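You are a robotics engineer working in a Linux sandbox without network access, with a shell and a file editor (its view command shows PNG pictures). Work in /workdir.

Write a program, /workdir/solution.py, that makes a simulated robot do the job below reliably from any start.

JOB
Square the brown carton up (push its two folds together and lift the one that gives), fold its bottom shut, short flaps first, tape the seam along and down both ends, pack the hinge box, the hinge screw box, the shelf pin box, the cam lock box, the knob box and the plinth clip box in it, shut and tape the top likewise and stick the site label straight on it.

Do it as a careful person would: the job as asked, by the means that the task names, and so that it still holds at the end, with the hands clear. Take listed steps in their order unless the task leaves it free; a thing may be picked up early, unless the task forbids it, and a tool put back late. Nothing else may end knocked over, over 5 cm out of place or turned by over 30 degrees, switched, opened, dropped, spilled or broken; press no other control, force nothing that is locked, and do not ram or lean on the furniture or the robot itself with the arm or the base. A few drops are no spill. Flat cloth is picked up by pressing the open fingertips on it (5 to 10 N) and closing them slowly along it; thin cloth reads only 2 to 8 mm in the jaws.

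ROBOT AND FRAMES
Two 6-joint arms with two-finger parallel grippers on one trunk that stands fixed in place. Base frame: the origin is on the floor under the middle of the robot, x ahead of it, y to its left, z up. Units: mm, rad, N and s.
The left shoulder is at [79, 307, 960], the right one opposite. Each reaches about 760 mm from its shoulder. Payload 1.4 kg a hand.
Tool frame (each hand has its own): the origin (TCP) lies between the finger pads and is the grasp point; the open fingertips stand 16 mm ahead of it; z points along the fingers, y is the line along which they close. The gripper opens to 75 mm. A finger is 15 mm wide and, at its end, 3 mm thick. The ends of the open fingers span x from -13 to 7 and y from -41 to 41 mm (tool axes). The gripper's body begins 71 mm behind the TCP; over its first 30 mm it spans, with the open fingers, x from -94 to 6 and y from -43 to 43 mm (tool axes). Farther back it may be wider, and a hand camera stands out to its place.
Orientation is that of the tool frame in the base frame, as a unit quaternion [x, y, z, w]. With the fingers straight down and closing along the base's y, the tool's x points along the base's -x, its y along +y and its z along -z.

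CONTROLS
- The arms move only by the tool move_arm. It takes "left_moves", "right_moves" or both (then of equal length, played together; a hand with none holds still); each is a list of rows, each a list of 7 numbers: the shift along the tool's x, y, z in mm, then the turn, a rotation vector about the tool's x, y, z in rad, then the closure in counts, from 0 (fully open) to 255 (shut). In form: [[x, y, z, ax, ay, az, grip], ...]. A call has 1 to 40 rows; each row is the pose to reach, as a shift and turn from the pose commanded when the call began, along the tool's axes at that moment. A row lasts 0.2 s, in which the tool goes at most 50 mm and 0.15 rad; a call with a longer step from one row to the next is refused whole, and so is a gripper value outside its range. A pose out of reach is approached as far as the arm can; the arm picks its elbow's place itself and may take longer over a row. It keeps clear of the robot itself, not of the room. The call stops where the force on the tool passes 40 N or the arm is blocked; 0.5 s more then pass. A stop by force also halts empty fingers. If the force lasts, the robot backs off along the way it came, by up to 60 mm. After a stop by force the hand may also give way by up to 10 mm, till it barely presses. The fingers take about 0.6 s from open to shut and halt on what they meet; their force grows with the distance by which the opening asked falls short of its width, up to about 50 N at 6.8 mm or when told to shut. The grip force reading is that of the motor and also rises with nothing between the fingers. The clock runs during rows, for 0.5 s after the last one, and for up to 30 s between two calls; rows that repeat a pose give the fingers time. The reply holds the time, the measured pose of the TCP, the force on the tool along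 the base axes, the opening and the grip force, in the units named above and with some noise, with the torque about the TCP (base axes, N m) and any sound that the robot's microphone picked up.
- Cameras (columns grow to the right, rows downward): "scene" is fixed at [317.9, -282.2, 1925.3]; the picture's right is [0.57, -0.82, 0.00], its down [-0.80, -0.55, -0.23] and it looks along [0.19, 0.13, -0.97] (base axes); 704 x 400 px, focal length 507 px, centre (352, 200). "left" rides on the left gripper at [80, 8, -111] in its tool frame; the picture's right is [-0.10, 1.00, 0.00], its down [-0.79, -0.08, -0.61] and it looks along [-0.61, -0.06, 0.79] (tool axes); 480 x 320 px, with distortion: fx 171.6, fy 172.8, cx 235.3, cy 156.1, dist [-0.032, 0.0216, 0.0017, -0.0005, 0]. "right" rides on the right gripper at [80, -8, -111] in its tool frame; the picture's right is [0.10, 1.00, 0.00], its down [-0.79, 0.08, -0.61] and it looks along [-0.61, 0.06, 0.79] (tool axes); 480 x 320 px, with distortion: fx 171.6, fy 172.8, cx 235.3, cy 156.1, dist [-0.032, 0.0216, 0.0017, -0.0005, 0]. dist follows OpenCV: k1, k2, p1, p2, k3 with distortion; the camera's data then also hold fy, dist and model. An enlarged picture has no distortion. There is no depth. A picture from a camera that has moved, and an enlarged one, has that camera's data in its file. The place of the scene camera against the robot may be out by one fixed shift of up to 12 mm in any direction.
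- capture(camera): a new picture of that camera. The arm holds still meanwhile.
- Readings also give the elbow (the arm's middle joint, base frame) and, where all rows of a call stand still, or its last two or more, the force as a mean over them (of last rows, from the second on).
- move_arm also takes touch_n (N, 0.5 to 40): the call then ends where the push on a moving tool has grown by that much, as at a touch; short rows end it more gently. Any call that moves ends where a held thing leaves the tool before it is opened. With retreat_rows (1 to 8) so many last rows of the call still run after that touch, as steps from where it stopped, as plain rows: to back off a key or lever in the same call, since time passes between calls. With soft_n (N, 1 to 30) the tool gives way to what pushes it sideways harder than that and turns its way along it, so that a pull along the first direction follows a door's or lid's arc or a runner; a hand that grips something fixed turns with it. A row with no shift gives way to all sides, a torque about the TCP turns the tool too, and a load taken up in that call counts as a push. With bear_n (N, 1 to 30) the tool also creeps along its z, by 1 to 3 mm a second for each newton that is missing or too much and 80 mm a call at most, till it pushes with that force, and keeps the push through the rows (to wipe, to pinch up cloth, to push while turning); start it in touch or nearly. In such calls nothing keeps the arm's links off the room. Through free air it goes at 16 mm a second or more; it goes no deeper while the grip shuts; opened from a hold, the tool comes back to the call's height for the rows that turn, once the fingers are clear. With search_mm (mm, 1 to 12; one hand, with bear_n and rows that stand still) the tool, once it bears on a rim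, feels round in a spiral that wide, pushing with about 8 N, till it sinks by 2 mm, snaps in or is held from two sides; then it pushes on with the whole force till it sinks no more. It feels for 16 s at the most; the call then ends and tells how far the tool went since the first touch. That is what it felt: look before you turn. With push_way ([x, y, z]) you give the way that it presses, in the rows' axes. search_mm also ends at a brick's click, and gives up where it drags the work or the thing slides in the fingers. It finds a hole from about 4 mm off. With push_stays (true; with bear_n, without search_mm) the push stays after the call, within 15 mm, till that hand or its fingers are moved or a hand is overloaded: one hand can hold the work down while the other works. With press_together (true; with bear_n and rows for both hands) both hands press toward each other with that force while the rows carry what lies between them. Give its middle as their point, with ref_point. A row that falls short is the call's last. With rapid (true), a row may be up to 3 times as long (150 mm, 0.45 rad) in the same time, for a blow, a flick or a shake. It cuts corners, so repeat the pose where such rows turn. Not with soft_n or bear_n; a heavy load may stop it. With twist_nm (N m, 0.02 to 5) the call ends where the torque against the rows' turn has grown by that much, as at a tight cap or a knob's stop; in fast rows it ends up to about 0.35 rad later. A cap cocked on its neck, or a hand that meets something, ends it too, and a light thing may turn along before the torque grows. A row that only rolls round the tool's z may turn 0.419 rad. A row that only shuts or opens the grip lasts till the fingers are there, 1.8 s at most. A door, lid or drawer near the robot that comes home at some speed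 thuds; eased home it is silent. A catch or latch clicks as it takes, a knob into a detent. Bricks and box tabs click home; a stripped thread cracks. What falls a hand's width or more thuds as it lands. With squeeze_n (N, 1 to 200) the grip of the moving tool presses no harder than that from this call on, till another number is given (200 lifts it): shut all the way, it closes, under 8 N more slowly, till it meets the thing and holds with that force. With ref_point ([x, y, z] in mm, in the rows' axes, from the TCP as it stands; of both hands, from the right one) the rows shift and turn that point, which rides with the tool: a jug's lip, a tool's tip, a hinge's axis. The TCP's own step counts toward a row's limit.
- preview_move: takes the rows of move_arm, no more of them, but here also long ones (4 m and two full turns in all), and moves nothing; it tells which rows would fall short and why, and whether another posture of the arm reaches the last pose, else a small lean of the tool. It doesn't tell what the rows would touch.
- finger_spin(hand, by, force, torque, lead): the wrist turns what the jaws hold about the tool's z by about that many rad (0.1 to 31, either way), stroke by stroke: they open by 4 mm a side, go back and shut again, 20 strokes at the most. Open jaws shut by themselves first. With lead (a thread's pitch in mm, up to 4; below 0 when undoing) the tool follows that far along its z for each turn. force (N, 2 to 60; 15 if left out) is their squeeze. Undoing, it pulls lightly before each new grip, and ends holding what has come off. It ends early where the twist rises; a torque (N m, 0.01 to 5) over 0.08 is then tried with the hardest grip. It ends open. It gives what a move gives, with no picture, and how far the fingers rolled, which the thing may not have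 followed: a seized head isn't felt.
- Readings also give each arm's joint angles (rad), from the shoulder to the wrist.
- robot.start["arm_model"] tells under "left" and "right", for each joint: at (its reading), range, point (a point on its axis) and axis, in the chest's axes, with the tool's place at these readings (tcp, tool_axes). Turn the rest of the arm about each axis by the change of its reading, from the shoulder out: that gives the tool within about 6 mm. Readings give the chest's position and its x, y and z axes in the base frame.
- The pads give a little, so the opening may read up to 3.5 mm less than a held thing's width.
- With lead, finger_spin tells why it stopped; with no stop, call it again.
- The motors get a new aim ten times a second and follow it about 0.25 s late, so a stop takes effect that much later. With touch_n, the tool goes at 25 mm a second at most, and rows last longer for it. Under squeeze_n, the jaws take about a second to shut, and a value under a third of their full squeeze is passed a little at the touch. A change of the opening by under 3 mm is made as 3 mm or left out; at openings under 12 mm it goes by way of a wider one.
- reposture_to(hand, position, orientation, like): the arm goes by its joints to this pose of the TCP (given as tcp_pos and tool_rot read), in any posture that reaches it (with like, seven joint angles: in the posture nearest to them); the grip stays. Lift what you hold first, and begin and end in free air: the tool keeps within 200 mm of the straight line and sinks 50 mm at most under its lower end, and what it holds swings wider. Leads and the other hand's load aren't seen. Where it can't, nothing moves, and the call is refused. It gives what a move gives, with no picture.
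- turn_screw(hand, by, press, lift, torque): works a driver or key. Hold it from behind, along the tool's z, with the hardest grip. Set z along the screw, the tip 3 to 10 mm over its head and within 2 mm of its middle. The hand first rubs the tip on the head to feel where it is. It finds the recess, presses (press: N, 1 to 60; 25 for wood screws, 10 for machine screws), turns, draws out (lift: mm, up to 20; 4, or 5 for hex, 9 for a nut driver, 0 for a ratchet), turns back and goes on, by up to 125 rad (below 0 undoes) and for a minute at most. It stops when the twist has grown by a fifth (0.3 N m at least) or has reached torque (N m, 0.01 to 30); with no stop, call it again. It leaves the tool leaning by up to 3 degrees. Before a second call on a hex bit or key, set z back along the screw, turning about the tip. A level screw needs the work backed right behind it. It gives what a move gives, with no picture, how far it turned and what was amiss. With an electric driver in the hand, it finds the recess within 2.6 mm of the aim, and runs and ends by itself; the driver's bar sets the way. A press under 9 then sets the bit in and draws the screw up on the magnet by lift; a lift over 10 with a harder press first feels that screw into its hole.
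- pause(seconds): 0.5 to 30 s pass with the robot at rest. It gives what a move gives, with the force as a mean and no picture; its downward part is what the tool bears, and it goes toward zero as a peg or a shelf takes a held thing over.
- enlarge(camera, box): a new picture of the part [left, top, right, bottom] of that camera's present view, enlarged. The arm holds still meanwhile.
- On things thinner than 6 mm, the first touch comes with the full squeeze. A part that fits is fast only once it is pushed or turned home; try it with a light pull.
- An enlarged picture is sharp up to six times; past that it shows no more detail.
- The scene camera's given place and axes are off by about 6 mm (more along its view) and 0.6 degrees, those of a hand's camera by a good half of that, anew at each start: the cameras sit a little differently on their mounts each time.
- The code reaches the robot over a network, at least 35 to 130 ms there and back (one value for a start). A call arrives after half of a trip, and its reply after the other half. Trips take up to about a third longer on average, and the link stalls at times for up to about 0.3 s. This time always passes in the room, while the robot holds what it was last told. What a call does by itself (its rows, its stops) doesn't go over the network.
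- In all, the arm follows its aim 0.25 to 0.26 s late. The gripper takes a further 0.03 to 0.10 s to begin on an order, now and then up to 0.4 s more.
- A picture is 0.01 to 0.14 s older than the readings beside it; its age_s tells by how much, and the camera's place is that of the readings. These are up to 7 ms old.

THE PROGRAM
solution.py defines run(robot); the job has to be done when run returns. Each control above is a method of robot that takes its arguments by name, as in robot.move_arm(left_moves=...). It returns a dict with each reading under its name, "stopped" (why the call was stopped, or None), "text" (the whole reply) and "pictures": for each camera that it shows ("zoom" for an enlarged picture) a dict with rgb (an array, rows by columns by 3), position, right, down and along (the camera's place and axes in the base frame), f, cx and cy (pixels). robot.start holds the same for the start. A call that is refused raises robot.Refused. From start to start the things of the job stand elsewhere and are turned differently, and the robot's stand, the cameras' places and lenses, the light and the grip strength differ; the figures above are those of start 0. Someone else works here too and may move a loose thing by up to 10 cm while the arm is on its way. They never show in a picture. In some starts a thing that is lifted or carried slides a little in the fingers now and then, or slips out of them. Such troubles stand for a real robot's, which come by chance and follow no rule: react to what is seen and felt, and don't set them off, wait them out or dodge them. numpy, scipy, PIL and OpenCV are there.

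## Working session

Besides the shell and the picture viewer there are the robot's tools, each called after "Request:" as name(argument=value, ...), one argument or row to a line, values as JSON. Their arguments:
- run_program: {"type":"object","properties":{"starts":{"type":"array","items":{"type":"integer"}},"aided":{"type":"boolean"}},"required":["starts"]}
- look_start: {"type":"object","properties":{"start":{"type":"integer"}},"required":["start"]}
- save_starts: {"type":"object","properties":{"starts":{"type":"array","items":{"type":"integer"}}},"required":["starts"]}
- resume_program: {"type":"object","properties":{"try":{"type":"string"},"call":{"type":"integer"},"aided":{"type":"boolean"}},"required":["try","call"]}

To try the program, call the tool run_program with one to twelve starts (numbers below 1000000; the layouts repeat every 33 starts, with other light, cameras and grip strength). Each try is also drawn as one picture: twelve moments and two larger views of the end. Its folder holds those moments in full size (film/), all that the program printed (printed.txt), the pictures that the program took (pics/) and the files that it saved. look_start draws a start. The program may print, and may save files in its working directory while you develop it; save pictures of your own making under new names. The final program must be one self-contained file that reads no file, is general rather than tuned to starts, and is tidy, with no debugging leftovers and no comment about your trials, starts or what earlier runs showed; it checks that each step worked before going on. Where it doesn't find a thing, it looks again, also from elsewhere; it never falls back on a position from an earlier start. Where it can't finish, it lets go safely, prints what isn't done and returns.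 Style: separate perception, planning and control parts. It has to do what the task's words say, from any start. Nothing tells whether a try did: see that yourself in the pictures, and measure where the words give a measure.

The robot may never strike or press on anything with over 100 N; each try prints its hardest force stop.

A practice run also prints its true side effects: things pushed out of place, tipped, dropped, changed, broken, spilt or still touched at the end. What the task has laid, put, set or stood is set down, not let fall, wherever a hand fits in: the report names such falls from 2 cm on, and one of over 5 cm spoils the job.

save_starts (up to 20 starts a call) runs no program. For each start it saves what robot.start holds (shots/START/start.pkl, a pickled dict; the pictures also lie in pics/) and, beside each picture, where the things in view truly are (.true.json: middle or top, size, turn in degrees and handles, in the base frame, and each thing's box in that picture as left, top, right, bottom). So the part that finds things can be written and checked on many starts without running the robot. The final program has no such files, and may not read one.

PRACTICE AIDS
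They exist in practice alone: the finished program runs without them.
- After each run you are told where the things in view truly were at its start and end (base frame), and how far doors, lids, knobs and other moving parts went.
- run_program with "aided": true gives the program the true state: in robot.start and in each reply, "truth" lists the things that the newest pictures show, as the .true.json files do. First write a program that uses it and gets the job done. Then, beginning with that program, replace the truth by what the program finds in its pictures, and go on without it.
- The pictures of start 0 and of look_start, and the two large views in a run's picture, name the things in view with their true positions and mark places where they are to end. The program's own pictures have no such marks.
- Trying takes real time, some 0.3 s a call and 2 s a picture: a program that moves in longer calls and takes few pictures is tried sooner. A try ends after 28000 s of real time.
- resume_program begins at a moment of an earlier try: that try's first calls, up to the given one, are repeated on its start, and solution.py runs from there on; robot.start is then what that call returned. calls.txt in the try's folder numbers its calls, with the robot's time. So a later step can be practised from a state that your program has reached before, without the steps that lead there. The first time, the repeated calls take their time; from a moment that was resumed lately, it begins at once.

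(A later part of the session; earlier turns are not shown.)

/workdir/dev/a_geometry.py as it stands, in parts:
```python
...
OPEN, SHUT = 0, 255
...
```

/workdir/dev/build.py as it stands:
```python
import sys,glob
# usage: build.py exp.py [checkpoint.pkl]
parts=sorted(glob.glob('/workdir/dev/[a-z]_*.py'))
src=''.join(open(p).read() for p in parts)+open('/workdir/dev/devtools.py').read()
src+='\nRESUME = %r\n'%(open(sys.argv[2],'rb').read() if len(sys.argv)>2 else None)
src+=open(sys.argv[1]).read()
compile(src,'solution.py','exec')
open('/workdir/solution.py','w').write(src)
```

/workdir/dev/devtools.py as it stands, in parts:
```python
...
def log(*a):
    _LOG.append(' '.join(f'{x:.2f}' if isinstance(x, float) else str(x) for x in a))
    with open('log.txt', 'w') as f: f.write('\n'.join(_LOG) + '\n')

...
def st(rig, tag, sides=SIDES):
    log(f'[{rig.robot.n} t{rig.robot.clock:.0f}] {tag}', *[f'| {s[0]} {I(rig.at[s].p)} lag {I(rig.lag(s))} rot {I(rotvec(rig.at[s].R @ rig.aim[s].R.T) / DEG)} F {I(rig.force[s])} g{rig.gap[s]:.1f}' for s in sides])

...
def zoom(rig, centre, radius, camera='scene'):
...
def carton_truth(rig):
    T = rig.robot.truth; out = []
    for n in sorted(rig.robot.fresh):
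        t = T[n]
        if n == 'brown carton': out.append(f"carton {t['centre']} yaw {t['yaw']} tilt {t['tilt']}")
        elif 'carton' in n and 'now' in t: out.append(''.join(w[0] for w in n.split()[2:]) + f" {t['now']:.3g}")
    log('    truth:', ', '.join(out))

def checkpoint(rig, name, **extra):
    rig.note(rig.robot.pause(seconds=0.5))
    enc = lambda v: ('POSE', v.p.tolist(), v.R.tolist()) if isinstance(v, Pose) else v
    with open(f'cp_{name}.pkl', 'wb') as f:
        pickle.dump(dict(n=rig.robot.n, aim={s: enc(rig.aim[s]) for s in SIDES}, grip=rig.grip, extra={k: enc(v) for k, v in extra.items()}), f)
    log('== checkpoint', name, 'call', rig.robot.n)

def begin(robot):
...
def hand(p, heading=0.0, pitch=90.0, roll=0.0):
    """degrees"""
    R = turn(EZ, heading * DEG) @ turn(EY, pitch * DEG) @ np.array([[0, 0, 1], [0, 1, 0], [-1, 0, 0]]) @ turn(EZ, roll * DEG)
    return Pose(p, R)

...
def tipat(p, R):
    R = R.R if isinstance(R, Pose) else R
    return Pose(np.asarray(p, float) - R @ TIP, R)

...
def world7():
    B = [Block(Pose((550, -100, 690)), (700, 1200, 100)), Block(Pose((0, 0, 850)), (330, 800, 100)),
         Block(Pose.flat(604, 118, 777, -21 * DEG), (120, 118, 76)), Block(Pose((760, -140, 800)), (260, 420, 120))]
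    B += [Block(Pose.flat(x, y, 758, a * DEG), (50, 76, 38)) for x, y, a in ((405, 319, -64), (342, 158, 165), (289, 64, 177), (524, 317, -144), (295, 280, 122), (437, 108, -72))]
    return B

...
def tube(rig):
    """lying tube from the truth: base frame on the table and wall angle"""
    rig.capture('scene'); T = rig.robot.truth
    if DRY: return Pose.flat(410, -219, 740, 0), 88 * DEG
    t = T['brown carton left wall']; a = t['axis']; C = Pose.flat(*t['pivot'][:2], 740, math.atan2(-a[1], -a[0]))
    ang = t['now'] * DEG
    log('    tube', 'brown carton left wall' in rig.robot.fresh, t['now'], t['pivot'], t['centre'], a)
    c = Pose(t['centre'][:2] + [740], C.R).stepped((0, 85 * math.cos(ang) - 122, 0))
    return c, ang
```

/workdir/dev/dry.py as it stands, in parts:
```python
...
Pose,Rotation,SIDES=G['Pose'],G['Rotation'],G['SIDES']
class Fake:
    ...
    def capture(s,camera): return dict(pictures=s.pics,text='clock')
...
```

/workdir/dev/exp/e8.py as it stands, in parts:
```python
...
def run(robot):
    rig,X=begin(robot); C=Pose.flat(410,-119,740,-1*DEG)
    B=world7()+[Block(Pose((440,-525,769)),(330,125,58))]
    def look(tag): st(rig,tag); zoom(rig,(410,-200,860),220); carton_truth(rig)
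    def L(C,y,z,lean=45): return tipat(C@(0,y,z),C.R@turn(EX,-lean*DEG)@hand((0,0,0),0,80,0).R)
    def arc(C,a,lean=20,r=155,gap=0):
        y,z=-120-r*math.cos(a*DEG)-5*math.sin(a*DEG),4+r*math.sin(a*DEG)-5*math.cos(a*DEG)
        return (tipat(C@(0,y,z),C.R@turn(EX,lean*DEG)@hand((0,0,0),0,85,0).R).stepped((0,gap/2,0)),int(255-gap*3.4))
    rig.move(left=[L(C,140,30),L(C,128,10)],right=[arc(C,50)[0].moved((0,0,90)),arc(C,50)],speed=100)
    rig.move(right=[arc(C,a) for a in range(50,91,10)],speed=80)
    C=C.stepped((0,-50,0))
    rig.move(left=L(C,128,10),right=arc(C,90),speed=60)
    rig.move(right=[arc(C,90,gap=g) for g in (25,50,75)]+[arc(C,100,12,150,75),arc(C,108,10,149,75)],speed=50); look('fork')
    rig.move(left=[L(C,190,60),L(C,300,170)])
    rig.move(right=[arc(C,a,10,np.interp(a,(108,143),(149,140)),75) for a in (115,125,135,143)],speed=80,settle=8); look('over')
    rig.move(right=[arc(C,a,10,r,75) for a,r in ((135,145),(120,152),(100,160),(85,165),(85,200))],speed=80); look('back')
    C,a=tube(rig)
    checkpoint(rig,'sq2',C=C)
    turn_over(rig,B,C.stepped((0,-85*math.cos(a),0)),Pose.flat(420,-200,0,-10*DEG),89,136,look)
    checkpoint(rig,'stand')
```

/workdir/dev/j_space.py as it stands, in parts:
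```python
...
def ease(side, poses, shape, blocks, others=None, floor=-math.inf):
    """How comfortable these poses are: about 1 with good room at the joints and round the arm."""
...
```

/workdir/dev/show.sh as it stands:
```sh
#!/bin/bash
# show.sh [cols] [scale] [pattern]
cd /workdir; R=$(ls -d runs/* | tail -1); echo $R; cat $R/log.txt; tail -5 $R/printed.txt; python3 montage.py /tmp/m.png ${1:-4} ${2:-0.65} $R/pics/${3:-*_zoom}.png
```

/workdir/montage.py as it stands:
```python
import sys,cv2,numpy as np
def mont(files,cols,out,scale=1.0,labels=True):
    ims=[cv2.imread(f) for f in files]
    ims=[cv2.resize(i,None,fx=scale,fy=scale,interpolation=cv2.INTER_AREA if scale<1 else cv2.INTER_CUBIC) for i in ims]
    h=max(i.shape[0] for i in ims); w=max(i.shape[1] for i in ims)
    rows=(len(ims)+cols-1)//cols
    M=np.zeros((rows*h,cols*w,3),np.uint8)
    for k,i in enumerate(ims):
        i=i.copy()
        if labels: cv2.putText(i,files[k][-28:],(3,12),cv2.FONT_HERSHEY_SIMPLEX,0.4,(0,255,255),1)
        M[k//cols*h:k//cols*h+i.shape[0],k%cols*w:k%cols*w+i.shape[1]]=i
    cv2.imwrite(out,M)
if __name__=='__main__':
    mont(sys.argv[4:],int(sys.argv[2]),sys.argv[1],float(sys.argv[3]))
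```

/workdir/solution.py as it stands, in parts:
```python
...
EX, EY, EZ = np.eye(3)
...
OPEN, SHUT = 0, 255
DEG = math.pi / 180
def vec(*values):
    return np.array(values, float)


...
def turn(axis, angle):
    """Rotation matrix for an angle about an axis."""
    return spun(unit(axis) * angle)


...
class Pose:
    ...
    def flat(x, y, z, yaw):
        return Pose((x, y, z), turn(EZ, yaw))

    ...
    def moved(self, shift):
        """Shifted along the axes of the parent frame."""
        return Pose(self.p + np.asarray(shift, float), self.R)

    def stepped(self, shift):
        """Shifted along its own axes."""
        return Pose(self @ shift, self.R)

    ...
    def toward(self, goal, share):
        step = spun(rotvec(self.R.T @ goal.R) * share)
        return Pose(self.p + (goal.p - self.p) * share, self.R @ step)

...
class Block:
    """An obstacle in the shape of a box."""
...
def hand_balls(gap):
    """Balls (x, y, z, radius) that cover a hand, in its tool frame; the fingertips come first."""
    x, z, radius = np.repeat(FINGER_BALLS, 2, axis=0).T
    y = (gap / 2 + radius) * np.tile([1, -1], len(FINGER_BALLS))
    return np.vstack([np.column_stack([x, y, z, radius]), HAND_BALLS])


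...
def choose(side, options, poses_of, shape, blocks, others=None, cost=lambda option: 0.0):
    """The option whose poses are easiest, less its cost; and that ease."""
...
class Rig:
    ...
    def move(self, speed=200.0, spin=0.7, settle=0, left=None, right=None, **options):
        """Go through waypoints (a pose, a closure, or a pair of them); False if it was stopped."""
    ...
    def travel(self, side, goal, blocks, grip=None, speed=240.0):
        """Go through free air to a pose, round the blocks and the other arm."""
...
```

View /tmp/m.png

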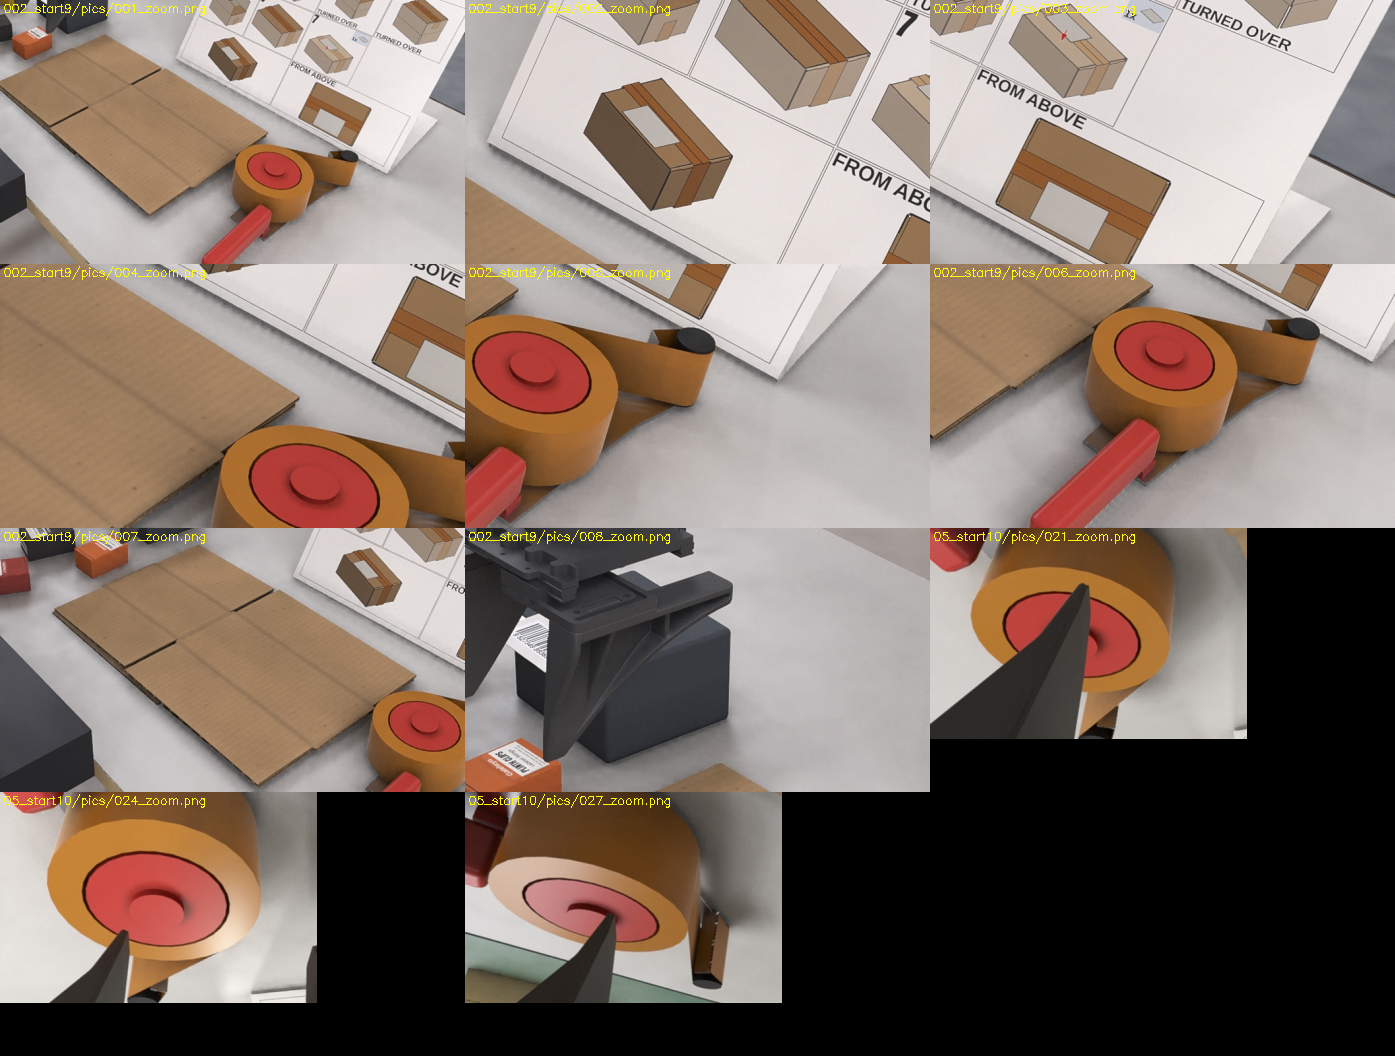

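```bash
cd /workdir/dev; sed -i 's/Pose.flat(410, -219, 740, 0), 88/Pose.flat(410, -169, 740, 0), 88/' devtools.py; sed -i 's/Pose.flat(420,-200,0,-10\*DEG)/Pose.flat(390,-219,0,-18*DEG)/' exp/e8.py; python3 build.py exp/e8.py ../runs/012_start7/cp_sq.pkl && python3 dry.py
```

```text
plan right 0.9363174188933462 (20, 45)
plan left 0.5575086768675541 (20, 30, -150)
dry ok 41 s
```

Request:
resume_program(
  try="012_start7",
  call=21,
  aided=true,
)

```text
start 7: the program ran to its end; ended at 80 s after 28 calls; force stops 0; side effects: none; picture: runs/025_start7/film.png
truly, at the start (base frame, mm): brown carton middle [411.0, -120.0, 742.0], turned -90.0 degrees; hinge box middle [405.0, 319.0, 758.0], turned -64.0 degrees; brown carton inside top [366.0, -120.0, 828.0], turned -90.0 degrees; hinge screw box middle [342.0, 158.0, 756.0], turned 165.0 degrees; shelf pin box middle [289.0, 64.0, 754.0], turned 177.0 degrees; cam lock box middle [524.0, 317.0, 757.0], turned -144.0 degrees; knob box middle [295.0, 280.0, 759.0], turned 122.0 degrees; plinth clip box middle [437.0, 108.0, 757.0], turned -72.0 degrees; site label middle [580.0, 127.0, 815.0], turned -111.0 degrees; brown carton left bottom flap middle [321.0, -84.0, 749.0], turned to 0.0 degrees (shut 90.0, open 0.0); brown carton front bottom flap middle [317.0, -119.0, 742.0], turned to 0.0 degrees (shut 90.0, open 0.0); brown carton left wall middle [411.0, -85.0, 749.0], turned to 2.0 degrees (shut 90.0, open 0.0); brown carton back bottom flap middle [316.0, -289.0, 752.0], turned to 0.0 degrees (shut 90.0, open 0.0); brown carton left top flap middle [501.0, -86.0, 749.0], turned to 0.0 degrees (shut 90.0, open 0.0); brown carton front top flap middle [505.0, -121.0,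 742.0], turned to 0.0 degrees (shut 90.0, open 0.0); brown carton back wall middle [410.0, -290.0, 752.0], turned to 178.0 degrees (shut 90.0, open 0.0)
truly, at the end (base frame, mm): brown carton middle [400.0, -265.0, 742.0], turned -103.0 degrees; hinge box middle [405.0, 319.0, 758.0], turned -64.0 degrees; brown carton inside top [357.0, -255.0, 828.0], turned -103.0 degrees; hinge screw box middle [342.0, 158.0, 756.0], turned 165.0 degrees; shelf pin box middle [289.0, 64.0, 754.0], turned 177.0 degrees; cam lock box middle [524.0, 317.0, 757.0], turned -144.0 degrees; knob box middle [295.0, 280.0, 759.0], turned 122.0 degrees; plinth clip box middle [437.0, 108.0, 757.0], turned -72.0 degrees; site label middle [580.0, 127.0, 815.0], turned -111.0 degrees; brown carton right wall middle [360.0, -435.0, 809.0], turned to 51.4 degrees (shut 90.0, open 0.0); brown carton back wall middle [376.0, -368.0, 878.0], turned to 128.6 degrees (shut 90.0, open 0.0); brown carton right bottom flap middle [273.0, -414.0, 809.0], turned to -0.0 degrees (shut 90.0, open 0.0); brown carton right top flap middle [448.0, -454.0, 810.0], turned to 2.0 degrees (shut 90.0, open 0.0); brown carton back bottom flap middle [285.0, -347.0, 878.0], turned to 0.2 degrees (shut 90.0, open 0.0); brown carton back top flap middle [467.0, -389.0, 878.0], turned to 0.2 degrees (shut 90.0, open 0.0); red tape gun middle [453.0, -515.0, 769.0], turned 1.0 degrees
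truly, parts that move: brown carton left bottom flap turns from 90 (shut) to 0 (open) degrees: 0 at the start, 0 to 0 on the way, -0 at the end; brown carton front bottom flap turns from 90 (shut) to 0 (open) degrees: 0 at the start, 0 to 0.4 on the way, 0.2 at the end; brown carton left wall turns from 90 (shut) to 0 (open) degrees: 2 at the start, 2 to 135 on the way, 81.7 at the end; brown carton back bottom flap turns from 90 (shut) to 0 (open) degrees: 0 at the start, 0 to 0.2 on the way, 0.2 at the end; brown carton left top flap turns from 90 (shut) to 0 (open) degrees: 0 at the start, 0 to 0.2 on the way, 0.2 at the end; brown carton front top flap turns from 90 (shut) to 0 (open) degrees: 0 at the start, 0 to 0 on the way, 0 at the end; brown carton back wall turns from 90 (shut) to 0 (open) degrees: 178 at the start, 45 to 178 on the way, 128.6 at the end; brown carton right wall turns from 90 (shut) to 0 (open) degrees: 64.7 at the start, 51.4 to 135 on the way, 51.4 at the end
```

```bash
cd /workdir/dev; ./show.sh 3 0.66
```

```text
runs/025_start7
[25 t43] fork | l 407,-24,756 lag 0,6,-5 rot 1,0,1 F -1,1,0 g0.0 | r 403,-223,910 lag -2,-10,1 rot -2,0,0 F -1,0,0 g74.9
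    truth: carton [406.0, -180.0, 742.0] yaw -93.0 tilt 0, bbf 0.1, bw 66.2, lbf -0, ltf 0.2, lw 114, rbf -0, rtf 0.1, rw 114
[29 t48] over | l 407,143,918 lag -2,1,-3 rot 0,0,0 F 0,0,0 g0.0 | r 408,-155,874 lag 1,-9,20 rot -1,0,0 F -3,-4,9 g74.9
    truth: carton [407.0, -178.0, 742.0] yaw -93.0 tilt 0, bbf 0.1, btf 0, bw 45, fbf 0.4, rbf -0, rtf 0.1, rw 135
[31 t52] back | l 407,143,918 lag -2,1,-3 rot 0,0,0 F 0,0,-1 g0.0 | r 404,-276,962 lag 0,1,-3 rot 0,0,0 F -1,0,-2 g74.9
    truth: bbf 0.1, btf 0, bw 94.8, lbf -0, lw 85.2, rbf -0, rtf 0.1, rw 85.2
    tube True 85.00 [413.0, -73.0, 913.0] [413.0, -63.0, 829.0] [-1.0, 0.05, 0.0]
== checkpoint sq2 call 34
plan right 0.64 (20, 45)
plan left 0.57 (20, 30, -150)
[37 t63] sq | l 404,-49,835 lag 17,18,-9 rot 1,1,5 F 2,9,-1 g0.0 | r 393,-323,832 lag 13,-22,-4 rot -4,-1,-5 F 0,-7,-1 g69.8
    truth: bbf 0.1, bw 90.8, fbf 0.4, lbf -0, ltf 0.2, lw 89.2, rbf -0, rtf 0.1, rw 89.2
[39 t66] half | l 407,-79,926 lag 7,7,-3 rot 1,0,1 F -3,4,1 g0.0 | r 365,-321,923 lag 1,-3,-1 rot -1,0,0 F -2,0,-1 g69.8
    truth: carton [413.0, -229.0, 791.0] yaw -104.0 tilt 24, bbf 0.1, bw 57.5, lbf -0, ltf 0.2, lw 122, rbf -0, rw 122
[41 t69] up | l 419,-107,922 lag 4,5,18 rot -2,1,1 F -7,6,3 g0.0 | r 361,-336,933 lag 8,-1,29 rot 3,-4,-2 F -3,-1,11 g69.8
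    truth: carton [405.0, -279.0, 742.0] yaw -108.0 tilt 0, bbf 0.2, btf 0.2, bw 81.6, lbf -0, lw 98.4, rbf -0, rw 98.4
[44 t72] free | l 445,-52,885 lag -2,-1,3 rot 0,0,0 F -4,0,1 g0.0 | r 346,-383,931 lag 10,8,53 rot 7,-5,-3 F -3,0,17 g69.4
    truth: carton [405.0, -279.0, 742.0] yaw -108.0 tilt 0, bbf 0.2, btf 0.2, bw 98.3, lbf -0, lw 81.7, rbf -0, rw 81.7
[47 t79] away | l 332,199,998 lag 2,-1,-2 rot 0,0,0 F 1,-1,0 g0.0 | r 330,-558,998 lag 0,2,-2 rot 0,0,0 F 2,0,0 g69.8
    truth: carton [400.0, -265.0, 742.0] yaw -103.0 tilt 0, bbf 0.2, btf 0.2, bw 129, rbf -0, rtf 2, rw 51.4
== checkpoint stand call 49
```

View /tmp/m.png

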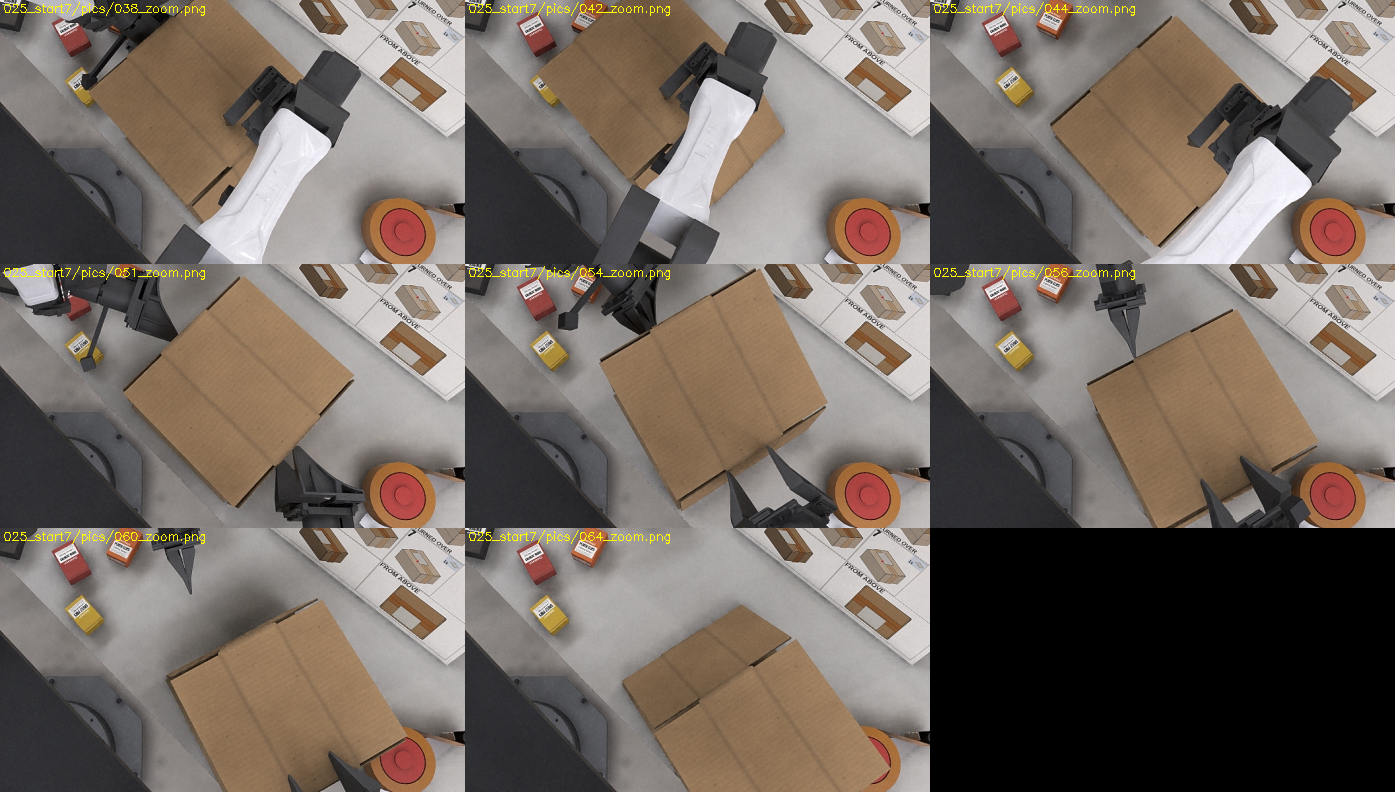

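```bash
cd /workdir/dev
cat > exp/lib1.py <<'E'
import itertools
def stand_up(rig,B,C,G,L,look,skew=0.0):
    """C: frame on the table under the lying walls' centre; G: frame on the table under the standing carton"""
    D,r=174,55
    def hinge(g): return vec(-L*math.cos(g)+D*math.sin(g),0,L*math.sin(g)+D*math.cos(g))
    def tool(F,H,b,h,sg,back=(0,0,0)):
        return (F@Pose(H,turn(EY,b))@Pose((-r,0,0),turn(EZ,h))@hand((0,0,0),0,0,90*sg)).moved(F.R@vec(*back))
    def poses(o):
        b0,b1,h,sg=o; b0*=DEG;b1*=DEG;h*=DEG
        H0=vec(-51,skew,D)
        P=[tool(C,H0,b0,h,sg,(-55,0,-r*math.sin(b0)+18)),tool(C,H0,b0,h,sg,(0,0,-r*math.sin(b0)+18)),tool(C,H0,b0,h,sg)]
        g1=50*DEG; H1=hinge(g1)+(-87,0,0)
        for t in (.25,.5,.75,1):
            H=H0+(H1-H0)*t; H[2]=hinge(g1*t)[2]+14*min(1,2*t)
            P.append(tool(C.toward(G,t),H,b0+(b1-b0)*t,h,sg))
        P+=[tool(G,hinge(g*DEG)+(-87,0,-3),b1,h,sg) for g in (52,60,70,80,90)]
        P.append(P[-1].stepped((0,0,-60)))
        return P
    best=None
    for s in SIDES:
        opts=list(itertools.product(range(10,51,5),range(55,91,5),(-30,-15,0,15,30),(1,-1)))
        cost=lambda o:o[0]*.012+(90-o[1])*.006+abs(o[2])*.004
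        o,e=choose(s,opts,poses,hand_balls(75),B,None,cost); log('plan',s,o,e)
        if best is None or e-cost(o)>best[0]: best=(e-cost(o),s,o)
    _,s,o=best; P=poses(o)
    BB=B+[Block(C.stepped((0,0,89)),(272,250,178))]
    rig.travel(s,P[0],BB,OPEN)
    M=lambda p,**k: rig.move(**{s:p},**k)
    M(P[1],speed=100); look('in')
    M([(P[1].toward(P[2],t),int(255*t)) for t in (.2,.4,.6,.8,1)],speed=20,settle=3,squeeze_n=18); look('pinch')
    M(P[3:7],speed=100,settle=3); look('hang')
    M(P[7:10],speed=80); look('70')
    M(P[10:12],speed=80); look('90')
    M([130,130,P[12]],speed=80); look('free')
E
cat > exp/f1.py <<'E'
def run(robot):
    rig,X=begin(robot); C=X['C']
    B=world7()+[Block(Pose((440,-525,769)),(330,125,58))]
    def look(tag): st(rig,tag); zoom(rig,(410,-200,860),220); carton_truth(rig)
    stand_up(rig,B,C,Pose.flat(400,-210,740,0),187,look,-15)
    rig.travel('right',hand((330,-480,1050),-30,70),B+[Block(Pose((400,-210,876)),(190,260,272))]); look('away')
    checkpoint(rig,'stand')
E
cat > build.py <<'E'
import sys,glob
# usage: build.py exp.py [checkpoint.pkl]
parts=sorted(glob.glob('/workdir/dev/[a-z]_*.py'))+['/workdir/dev/devtools.py']+sorted(glob.glob('/workdir/dev/exp/lib*.py'))
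src=''.join(open(p).read() for p in parts)
src+='\nRESUME = %r\n'%(open(sys.argv[2],'rb').read() if len(sys.argv)>2 else None)
src+=open(sys.argv[1]).read()
compile(src,'solution.py','exec')
open('/workdir/solution.py','w').write(src)
E
python3 build.py exp/f1.py ../runs/025_start7/cp_sq2.pkl && python3 dry.py
```

```text
plan left (10, 90, -15, -1) -1.062193911573308
plan right (45, 65, 0, -1) 1.0
dry ok 19 s
```

Request:
resume_program(
  try="025_start7",
  call=34,
  aided=true,
)

```text
start 7: the program ran to its end; ended at 78 s after 17 calls; force stops 0; side effects: none; picture: runs/026_start7/film.png
truly, at the start (base frame, mm): brown carton middle [411.0, -120.0, 742.0], turned -90.0 degrees; hinge box middle [405.0, 319.0, 758.0], turned -64.0 degrees; brown carton inside top [366.0, -120.0, 828.0], turned -90.0 degrees; hinge screw box middle [342.0, 158.0, 756.0], turned 165.0 degrees; shelf pin box middle [289.0, 64.0, 754.0], turned 177.0 degrees; cam lock box middle [524.0, 317.0, 757.0], turned -144.0 degrees; knob box middle [295.0, 280.0, 759.0], turned 122.0 degrees; plinth clip box middle [437.0, 108.0, 757.0], turned -72.0 degrees; site label middle [580.0, 127.0, 815.0], turned -111.0 degrees; brown carton left bottom flap middle [321.0, -84.0, 749.0], turned to 0.0 degrees (shut 90.0, open 0.0); brown carton front bottom flap middle [317.0, -119.0, 742.0], turned to 0.0 degrees (shut 90.0, open 0.0); brown carton left wall middle [411.0, -85.0, 749.0], turned to 2.0 degrees (shut 90.0, open 0.0); brown carton back bottom flap middle [316.0, -289.0, 752.0], turned to 0.0 degrees (shut 90.0, open 0.0); brown carton left top flap middle [501.0, -86.0, 749.0], turned to 0.0 degrees (shut 90.0, open 0.0); brown carton front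 top flap middle [505.0, -121.0, 742.0], turned to 0.0 degrees (shut 90.0, open 0.0); brown carton back wall middle [410.0, -290.0, 752.0], turned to 178.0 degrees (shut 90.0, open 0.0)
truly, at the end (base frame, mm): brown carton middle [419.0, -180.0, 742.0], turned -94.0 degrees; hinge box middle [405.0, 319.0, 758.0], turned -64.0 degrees; hinge screw box middle [342.0, 158.0, 756.0], turned 165.0 degrees; shelf pin box middle [289.0, 64.0, 754.0], turned 177.0 degrees; cam lock box middle [524.0, 317.0, 757.0], turned -144.0 degrees; knob box middle [295.0, 280.0, 759.0], turned 122.0 degrees; plinth clip box middle [437.0, 108.0, 757.0], turned -72.0 degrees; site label middle [580.0, 127.0, 815.0], turned -111.0 degrees; brown carton left wall middle [426.0, -69.0, 828.0], turned to 82.6 degrees (shut 90.0, open 0.0); brown carton left bottom flap middle [336.0, -63.0, 828.0], turned to -0.0 degrees (shut 90.0, open 0.0); label feeder middle [604.0, 118.0, 777.0], turned -111.0 degrees; brown carton left top flap middle [516.0, -75.0, 828.0], turned to 0.2 degrees (shut 90.0, open 0.0); brown carton right bottom flap middle [320.0, -306.0, 828.0], turned to -0.0 degrees (shut 90.0, open 0.0); brown carton right wall middle [410.0, -312.0, 828.0], turned to 82.6 degrees (shut 90.0, open 0.0); brown carton back bottom flap middle [323.0, -195.0, 915.0], turned to -0.8 degrees (shut 90.0, open 0.0); brown carton back wall middle [417.0, -201.0, 914.0], turned to 97.4 degrees (shut 90.0, open 0.0)
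truly, parts that move: brown carton left bottom flap turns from 90 (shut) to 0 (open) degrees: 0 at the start, 0 to 0 on the way, -0 at the end; brown carton front bottom flap turns from 90 (shut) to 0 (open) degrees: 0 at the start, 0 to 0.4 on the way, 0.4 at the end; brown carton left wall turns from 90 (shut) to 0 (open) degrees: 2 at the start, 2 to 135 on the way, 82.6 at the end; brown carton back bottom flap turns from 90 (shut) to 0 (open) degrees: 0 at the start, -0.8 to 0.1 on the way, -0.8 at the end; brown carton left top flap turns from 90 (shut) to 0 (open) degrees: 0 at the start, 0 to 0.2 on the way, 0.2 at the end; brown carton front top flap turns from 90 (shut) to 0 (open) degrees: 0 at the start, 0 to 0 on the way, 0 at the end; brown carton back wall turns from 90 (shut) to 0 (open) degrees: 178 at the start, 45 to 178 on the way, 97.4 at the end; brown carton right wall turns from 90 (shut) to 0 (open) degrees: 64.7 at the start, 64.7 to 135 on the way, 82.6 at the end
```

```bash
cd /workdir/dev; ./show.sh 3 0.66
```

```text
runs/026_start7
plan left (10, 90, -15, -1) -1.06
plan right (45, 65, 0, -1) 1.00
[36 t61] in | l 407,143,918 lag -2,1,-3 rot 0,0,0 F 1,0,0 g0.0 | r 315,-190,932 lag -1,-2,0 rot 0,0,0 F -1,1,2 g74.9
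    truth: bbf 0.1, btf 0, bw 95.6, fbf 0.4, lbf -0, lw 84.4, rbf -0, rtf 0.1, rw 84.4
[39 t64] pinch | l 407,143,918 lag -2,1,-3 rot 0,0,0 F 0,0,0 g0.0 | r 316,-188,951 lag 0,0,-2 rot 0,0,0 F 1,0,-1 g42.5
    truth: bbf -0.7, btf 0, bw 95.9, fbf 0.4, lbf -0, lw 84.1, rbf -0, rw 84.1
[41 t66] hang | l 407,143,918 lag -2,1,-3 rot 0,0,0 F 0,0,-1 g0.0 | r 302,-208,1058 lag 0,2,-1 rot 0,0,0 F -2,-1,-3 g0.0
    truth: bbf -0.8, btf 0.2, bw 97.4, lbf -0, ltf 0.2, lw 82.6, rbf -0, rw 82.6
[43 t68] 70 | l 407,143,918 lag -2,1,-3 rot 0,0,0 F 1,0,-1 g0.0 | r 387,-211,1022 lag -3,-1,0 rot 0,0,0 F -2,0,-2 g0.0
    truth: bbf -0.8, btf 0.2, bw 97.4, lbf -0, lw 82.6, rbf -0, rtf 0.1, rw 82.6
[45 t70] 90 | l 407,143,918 lag -2,1,-3 rot 0,0,0 F 1,-1,0 g0.0 | r 463,-211,976 lag -1,-1,2 rot 0,0,0 F -2,0,-1 g0.0
    truth: bbf -0.8, btf 0.2, bw 97.4, lbf -0, ltf 0.2, lw 82.6, rbf -0, rtf 0.1, rw 82.6
[47 t73] free | l 407,143,918 lag -2,1,-3 rot 0,0,0 F 1,0,0 g0.0 | r 438,-212,1028 lag -1,-2,-1 rot 0,0,0 F 1,1,-1 g37.1
    truth: bbf -0.8, btf 0.2, bw 97.4, lbf -0, lw 82.6, rbf -0, rtf 0.1, rw 82.6
[49 t77] away | l 407,143,918 lag -2,1,-3 rot 0,0,0 F 0,0,0 g0.0 | r 331,-477,1049 lag 1,3,-1 rot 0,0,0 F -1,-1,-2 g37.1
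    truth: bbf -0.8, bw 97.4, lbf -0, ltf 0.2, lw 82.6, rbf -0, rw 82.6
== checkpoint stand call 51
```

View /tmp/m.png

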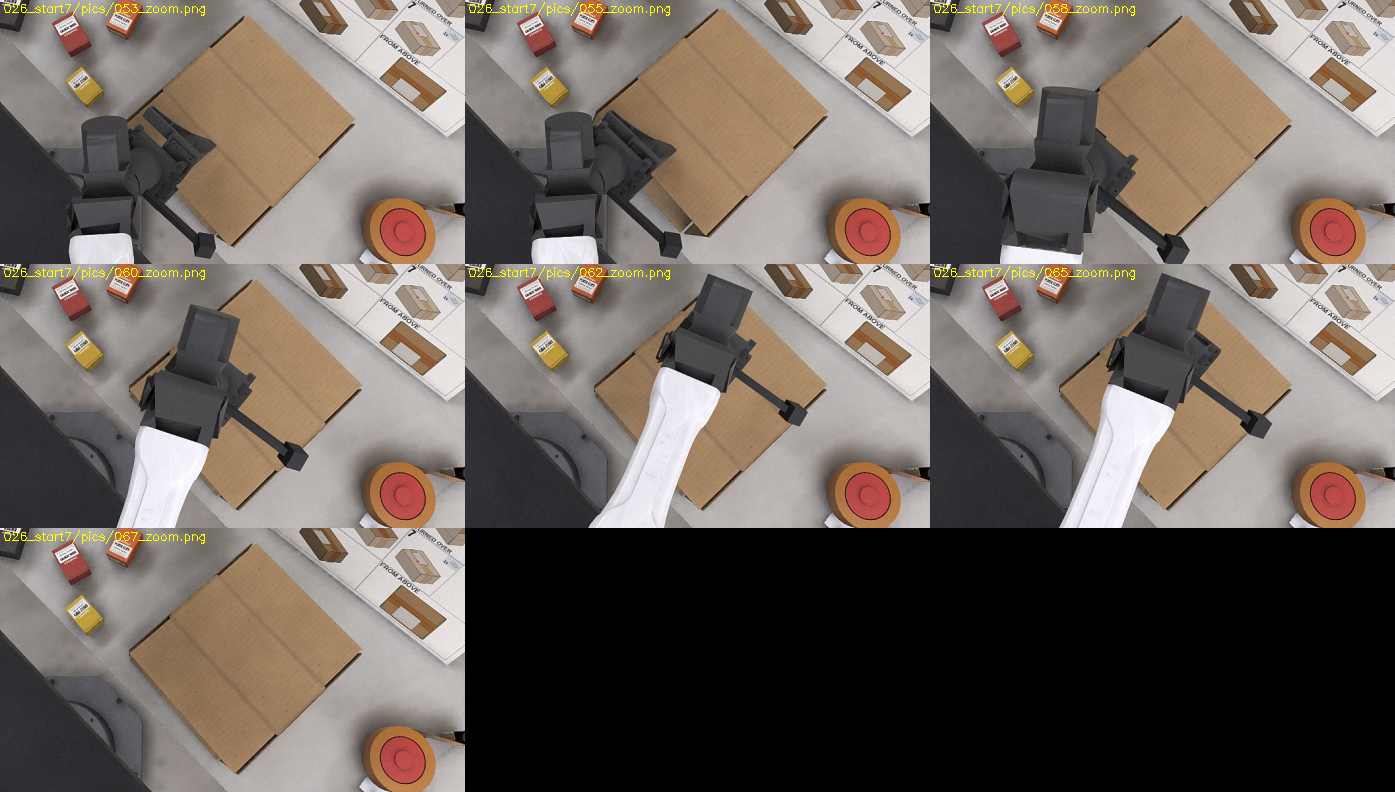

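```bash
cd /workdir/dev; cat > exp/f2.py <<'E'
def run(robot):
    rig,X=begin(robot); C=X['C']
    B=world7()+[Block(Pose((440,-525,769)),(330,125,58)),Block(C.stepped((0,0,89)),(272,250,178))]
    def look(tag,z=False):
        st(rig,tag,['right']); rig.capture('scene'); carton_truth(rig)
        if z: zoom(rig,(410,-200,860),220)
    def R(a,r=65): return tipat(C@(-51-r*math.cos(a*DEG)-5*math.sin(a*DEG),-15,174-r*math.sin(a*DEG)+5*math.cos(a*DEG)),hand((0,0,0),0,75,-90))
    rig.travel('right',R(-20),B,SHUT)
    for a in (0,5,10,20,30,45,-20,45,60,-20):
        rig.move(right=R(a),speed=60,settle=2); look(f'a{a}',a==60)
E
python3 build.py exp/f2.py ../runs/025_start7/cp_sq2.pkl && python3 dry.py
```

```text
dry ok 19 s
```

Request:
resume_program(
  try="025_start7",
  call=34,
  aided=true,
)

```text
start 7: the program ran to its end; ended at 74 s after 23 calls; force stops 0; side effects: none; picture: runs/027_start7/film.png
truly, at the start (base frame, mm): brown carton middle [411.0, -120.0, 742.0], turned -90.0 degrees; hinge box middle [405.0, 319.0, 758.0], turned -64.0 degrees; brown carton inside top [366.0, -120.0, 828.0], turned -90.0 degrees; hinge screw box middle [342.0, 158.0, 756.0], turned 165.0 degrees; shelf pin box middle [289.0, 64.0, 754.0], turned 177.0 degrees; cam lock box middle [524.0, 317.0, 757.0], turned -144.0 degrees; knob box middle [295.0, 280.0, 759.0], turned 122.0 degrees; plinth clip box middle [437.0, 108.0, 757.0], turned -72.0 degrees; site label middle [580.0, 127.0, 815.0], turned -111.0 degrees; brown carton left bottom flap middle [321.0, -84.0, 749.0], turned to 0.0 degrees (shut 90.0, open 0.0); brown carton front bottom flap middle [317.0, -119.0, 742.0], turned to 0.0 degrees (shut 90.0, open 0.0); brown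 carton left wall middle [411.0, -85.0, 749.0], turned to 2.0 degrees (shut 90.0, open 0.0); brown carton back bottom flap middle [316.0, -289.0, 752.0], turned to 0.0 degrees (shut 90.0, open 0.0); brown carton left top flap middle [501.0, -86.0, 749.0], turned to 0.0 degrees (shut 90.0, open 0.0); brown carton front top flap middle [505.0, -121.0, 742.0], turned to 0.0 degrees (shut 90.0, open 0.0); brown carton back wall middle [410.0, -290.0, 752.0], turned to 178.0 degrees (shut 90.0, open 0.0)
truly, at the end (base frame, mm): hinge box middle [405.0, 319.0, 758.0], turned -64.0 degrees; hinge screw box middle [342.0, 158.0, 756.0], turned 165.0 degrees; shelf pin box middle [289.0, 64.0, 754.0], turned 177.0 degrees; cam lock box middle [524.0, 317.0, 757.0], turned -144.0 degrees; knob box middle [295.0, 280.0, 759.0], turned 122.0 degrees; plinth clip box middle [437.0, 108.0, 757.0], turned -72.0 degrees; site label middle [580.0, 127.0, 815.0], turned -111.0 degrees; brown carton back bottom flap middle [329.0, -203.0, 896.0], turned to 21.2 degrees (shut 90.0, open 0.0); brown carton back wall middle [419.0, -210.0, 912.0], turned to 101.8 degrees (shut 90.0, open 0.0); brown carton right bottom flap middle [323.0, -309.0, 826.0], turned to -2.1 degrees (shut 90.0, open 0.0); brown carton left bottom flap middle [339.0, -65.0, 827.0], turned to -0.0 degrees (shut 90.0, open 0.0); brown carton right wall middle [412.0, -314.0, 827.0], turned to 78.2 degrees (shut 90.0, open 0.0); brown carton front bottom flap middle [328.0, -169.0, 742.0], turned to 0.7 degrees (shut 90.0, open 0.0); brown carton left wall middle [429.0, -71.0, 827.0], turned to 78.2 degrees (shut 90.0, open 0.0); brown carton back top flap middle [513.0, -216.0, 912.0], turned to 0.0 degrees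 (shut 90.0, open 0.0); label feeder middle [604.0, 118.0, 777.0], turned -111.0 degrees
truly, parts that move: brown carton left bottom flap turns from 90 (shut) to 0 (open) degrees: 0 at the start, 0 to 0 on the way, -0 at the end; brown carton front bottom flap turns from 90 (shut) to 0 (open) degrees: 0 at the start, 0 to 0.7 on the way, 0.7 at the end; brown carton left wall turns from 90 (shut) to 0 (open) degrees: 2 at the start, 2 to 84.5 on the way, 78.2 at the end; brown carton back bottom flap turns from 90 (shut) to 0 (open) degrees: 0 at the start, 0 to 44.7 on the way, 21.2 at the end; brown carton left top flap turns from 90 (shut) to 0 (open) degrees: 0 at the start, 0 to 0.2 on the way, 0.2 at the end; brown carton front top flap turns from 90 (shut) to 0 (open) degrees: 0 at the start, 0 to 0 on the way, 0 at the end; brown carton back wall turns from 90 (shut) to 0 (open) degrees: 178 at the start, 95.5 to 178 on the way, 101.8 at the end; brown carton back top flap turns from 90 (shut) to 0 (open) degrees: 0 at the start, 0 to 0 on the way, 0 at the end
```

```bash
cd /workdir/dev; ./show.sh 3 0.66
```

```text
runs/027_start7
[36 t58] a0 | r 285,-188,936 lag -1,0,2 rot 0,0,0 F 1,0,2 g0.0
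    truth: bbf 0.3, btf 0, bw 95.5, fbf 0.4, lbf -0, lw 84.5, rbf -0, rw 84.5
[38 t59] a5 | r 285,-188,932 lag -1,0,3 rot 0,0,0 F 0,0,2 g0.0
    truth: bbf 3.8, btf 0, bw 95.5, fbf 0.4, lbf -0, lw 84.5, rbf -0, rw 84.5
[40 t60] a10 | r 285,-189,928 lag -2,0,5 rot 0,0,0 F -1,0,3 g0.0
    truth: bbf 6.2, btf 0, bw 95.9, fbf 0.4, lbf -0, lw 84.1, rbf -0, rw 84.1
[42 t62] a20 | r 286,-192,920 lag -3,-3,8 rot 0,0,0 F -2,0,6 g0.0
    truth: bbf 13.1, btf 0, bw 96.5, fbf 0.4, lbf -0, lw 83.5, rbf -0, rw 83.5
[44 t63] a30 | r 290,-194,909 lag -3,-6,8 rot -1,0,-1 F -3,0,7 g0.0
    truth: bbf 22.4, btf 0, bw 97.6, fbf 0.4, lbf -0, lw 82.4, rbf -0.7, rw 82.4
[46 t64] a45 | r 298,-196,895 lag -4,-6,8 rot -2,0,-1 F -3,0,7 g0.0
    truth: bbf 36.2, btf 0, bw 98.2, fbf 0.4, lbf -0, lw 81.8, rbf -3.1, rtf 0.1, rw 81.8
[48 t67] a-20 | r 293,-189,954 lag 1,0,-2 rot 0,0,0 F 0,0,-1 g0.0
    truth: bbf 15.9, btf 0, bw 99, fbf 0.4, lbf -0, lw 81, rbf -1.5, rw 81
[50 t69] a45 | r 303,-193,896 lag 1,-3,9 rot -1,-1,0 F -2,0,7 g0.0
    truth: bbf 33.9, btf 0, bw 100, fbf 0.7, lbf -0, lw 79.6, rbf -4.1, rtf 0.1, rw 79.6
[52 t71] a60 | r 312,-197,886 lag -3,-7,10 rot -2,-1,-1 F -5,-2,8 g0.0
    truth: bbf 44.7, btf 0, bw 102, fbf 0.7, lbf -0, lw 78.1, rbf -8.1, rtf 0.1, rw 78.1
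[56 t74] a-20 | r 290,-193,956 lag -2,-4,0 rot 0,0,0 F 1,0,-1 g0.0
    truth: bbf 21.2, btf 0, bw 102, fbf 0.7, lbf -0, lw 78.2, rbf -2.1, rw 78.2
```

```bash
cd /workdir/dev
cat > s4.py <<'E'
exec(open('a_geometry.py').read()+open('j_space.py').read()+open('m_rig.py').read()+open('devtools.py').read())
import itertools
B=[Block(Pose((550, -100, 690)), (700, 1200, 100)), Block(Pose((0, 0, 850)), (330, 800, 100))]
def tool(F,H,b,h,sg,off=0,r=62): return F@Pose(H,turn(EY,b*DEG))@Pose((-r,off,0),turn(EZ,h*DEG))@hand((0,0,0),0,0,90*sg)
print(hand((0,0,0),0,0,-90).R)
for x,y in itertools.product((370,420,500),(-150,-220,-290)):
    row=[]
    for yaw in (0,15,30,45,60):
        for h in (30,45):
            ok=[b for b in range(0,50,5) if ease('right',[tool(Pose.flat(x,y,740,yaw*DEG),(-51-k,0,174),b,h,-1,-20) for k in (0,45)],hand_balls(40),B)>0.5]
            row.append(ok[0] if ok else 99)
    end=[]
    for yaw in (-20,0,20):
      for h in (30,45):
        ok=[b for b in range(50,115,5) if ease('right',[tool(Pose.flat(x,y,740,yaw*DEG),(87,0,187+k),b,h,-1,-20) for k in (0,45)],hand_balls(40),B)>0.5]
        end.append(ok[-1] if ok else 0)
    print(x,y,row,end)
E
python3 s4.py
```

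```text
[[ 0.  0.  1.]
 [-1.  0.  0.]
 [-0. -1.  0.]]
370 -150 [35, 40, 40, 99, 99, 99, 99, 99, 99, 99] [90, 100, 85, 85, 75, 70]
370 -220 [45, 99, 99, 99, 99, 99, 99, 99, 99, 99] [85, 90, 80, 80, 70, 0]
370 -290 [99, 99, 99, 99, 99, 99, 99, 99, 99, 99] [85, 85, 75, 0, 0, 0]
420 -150 [35, 40, 35, 99, 99, 99, 99, 99, 99, 99] [85, 95, 80, 80, 70, 65]
420 -220 [35, 35, 99, 99, 99, 99, 99, 99, 99, 99] [85, 90, 75, 75, 70, 0]
420 -290 [99, 99, 99, 99, 99, 99, 99, 99, 99, 99] [80, 80, 70, 0, 0, 0]
500 -150 [30, 30, 25, 20, 99, 99, 99, 99, 99, 99] [75, 85, 70, 70, 65, 60]
500 -220 [30, 30, 99, 99, 99, 99, 99, 99, 99, 99] [75, 80, 70, 70, 60, 0]
500 -290 [30, 99, 99, 99, 99, 99, 99, 99, 99, 99] [75, 75, 65, 60, 0, 0]
```

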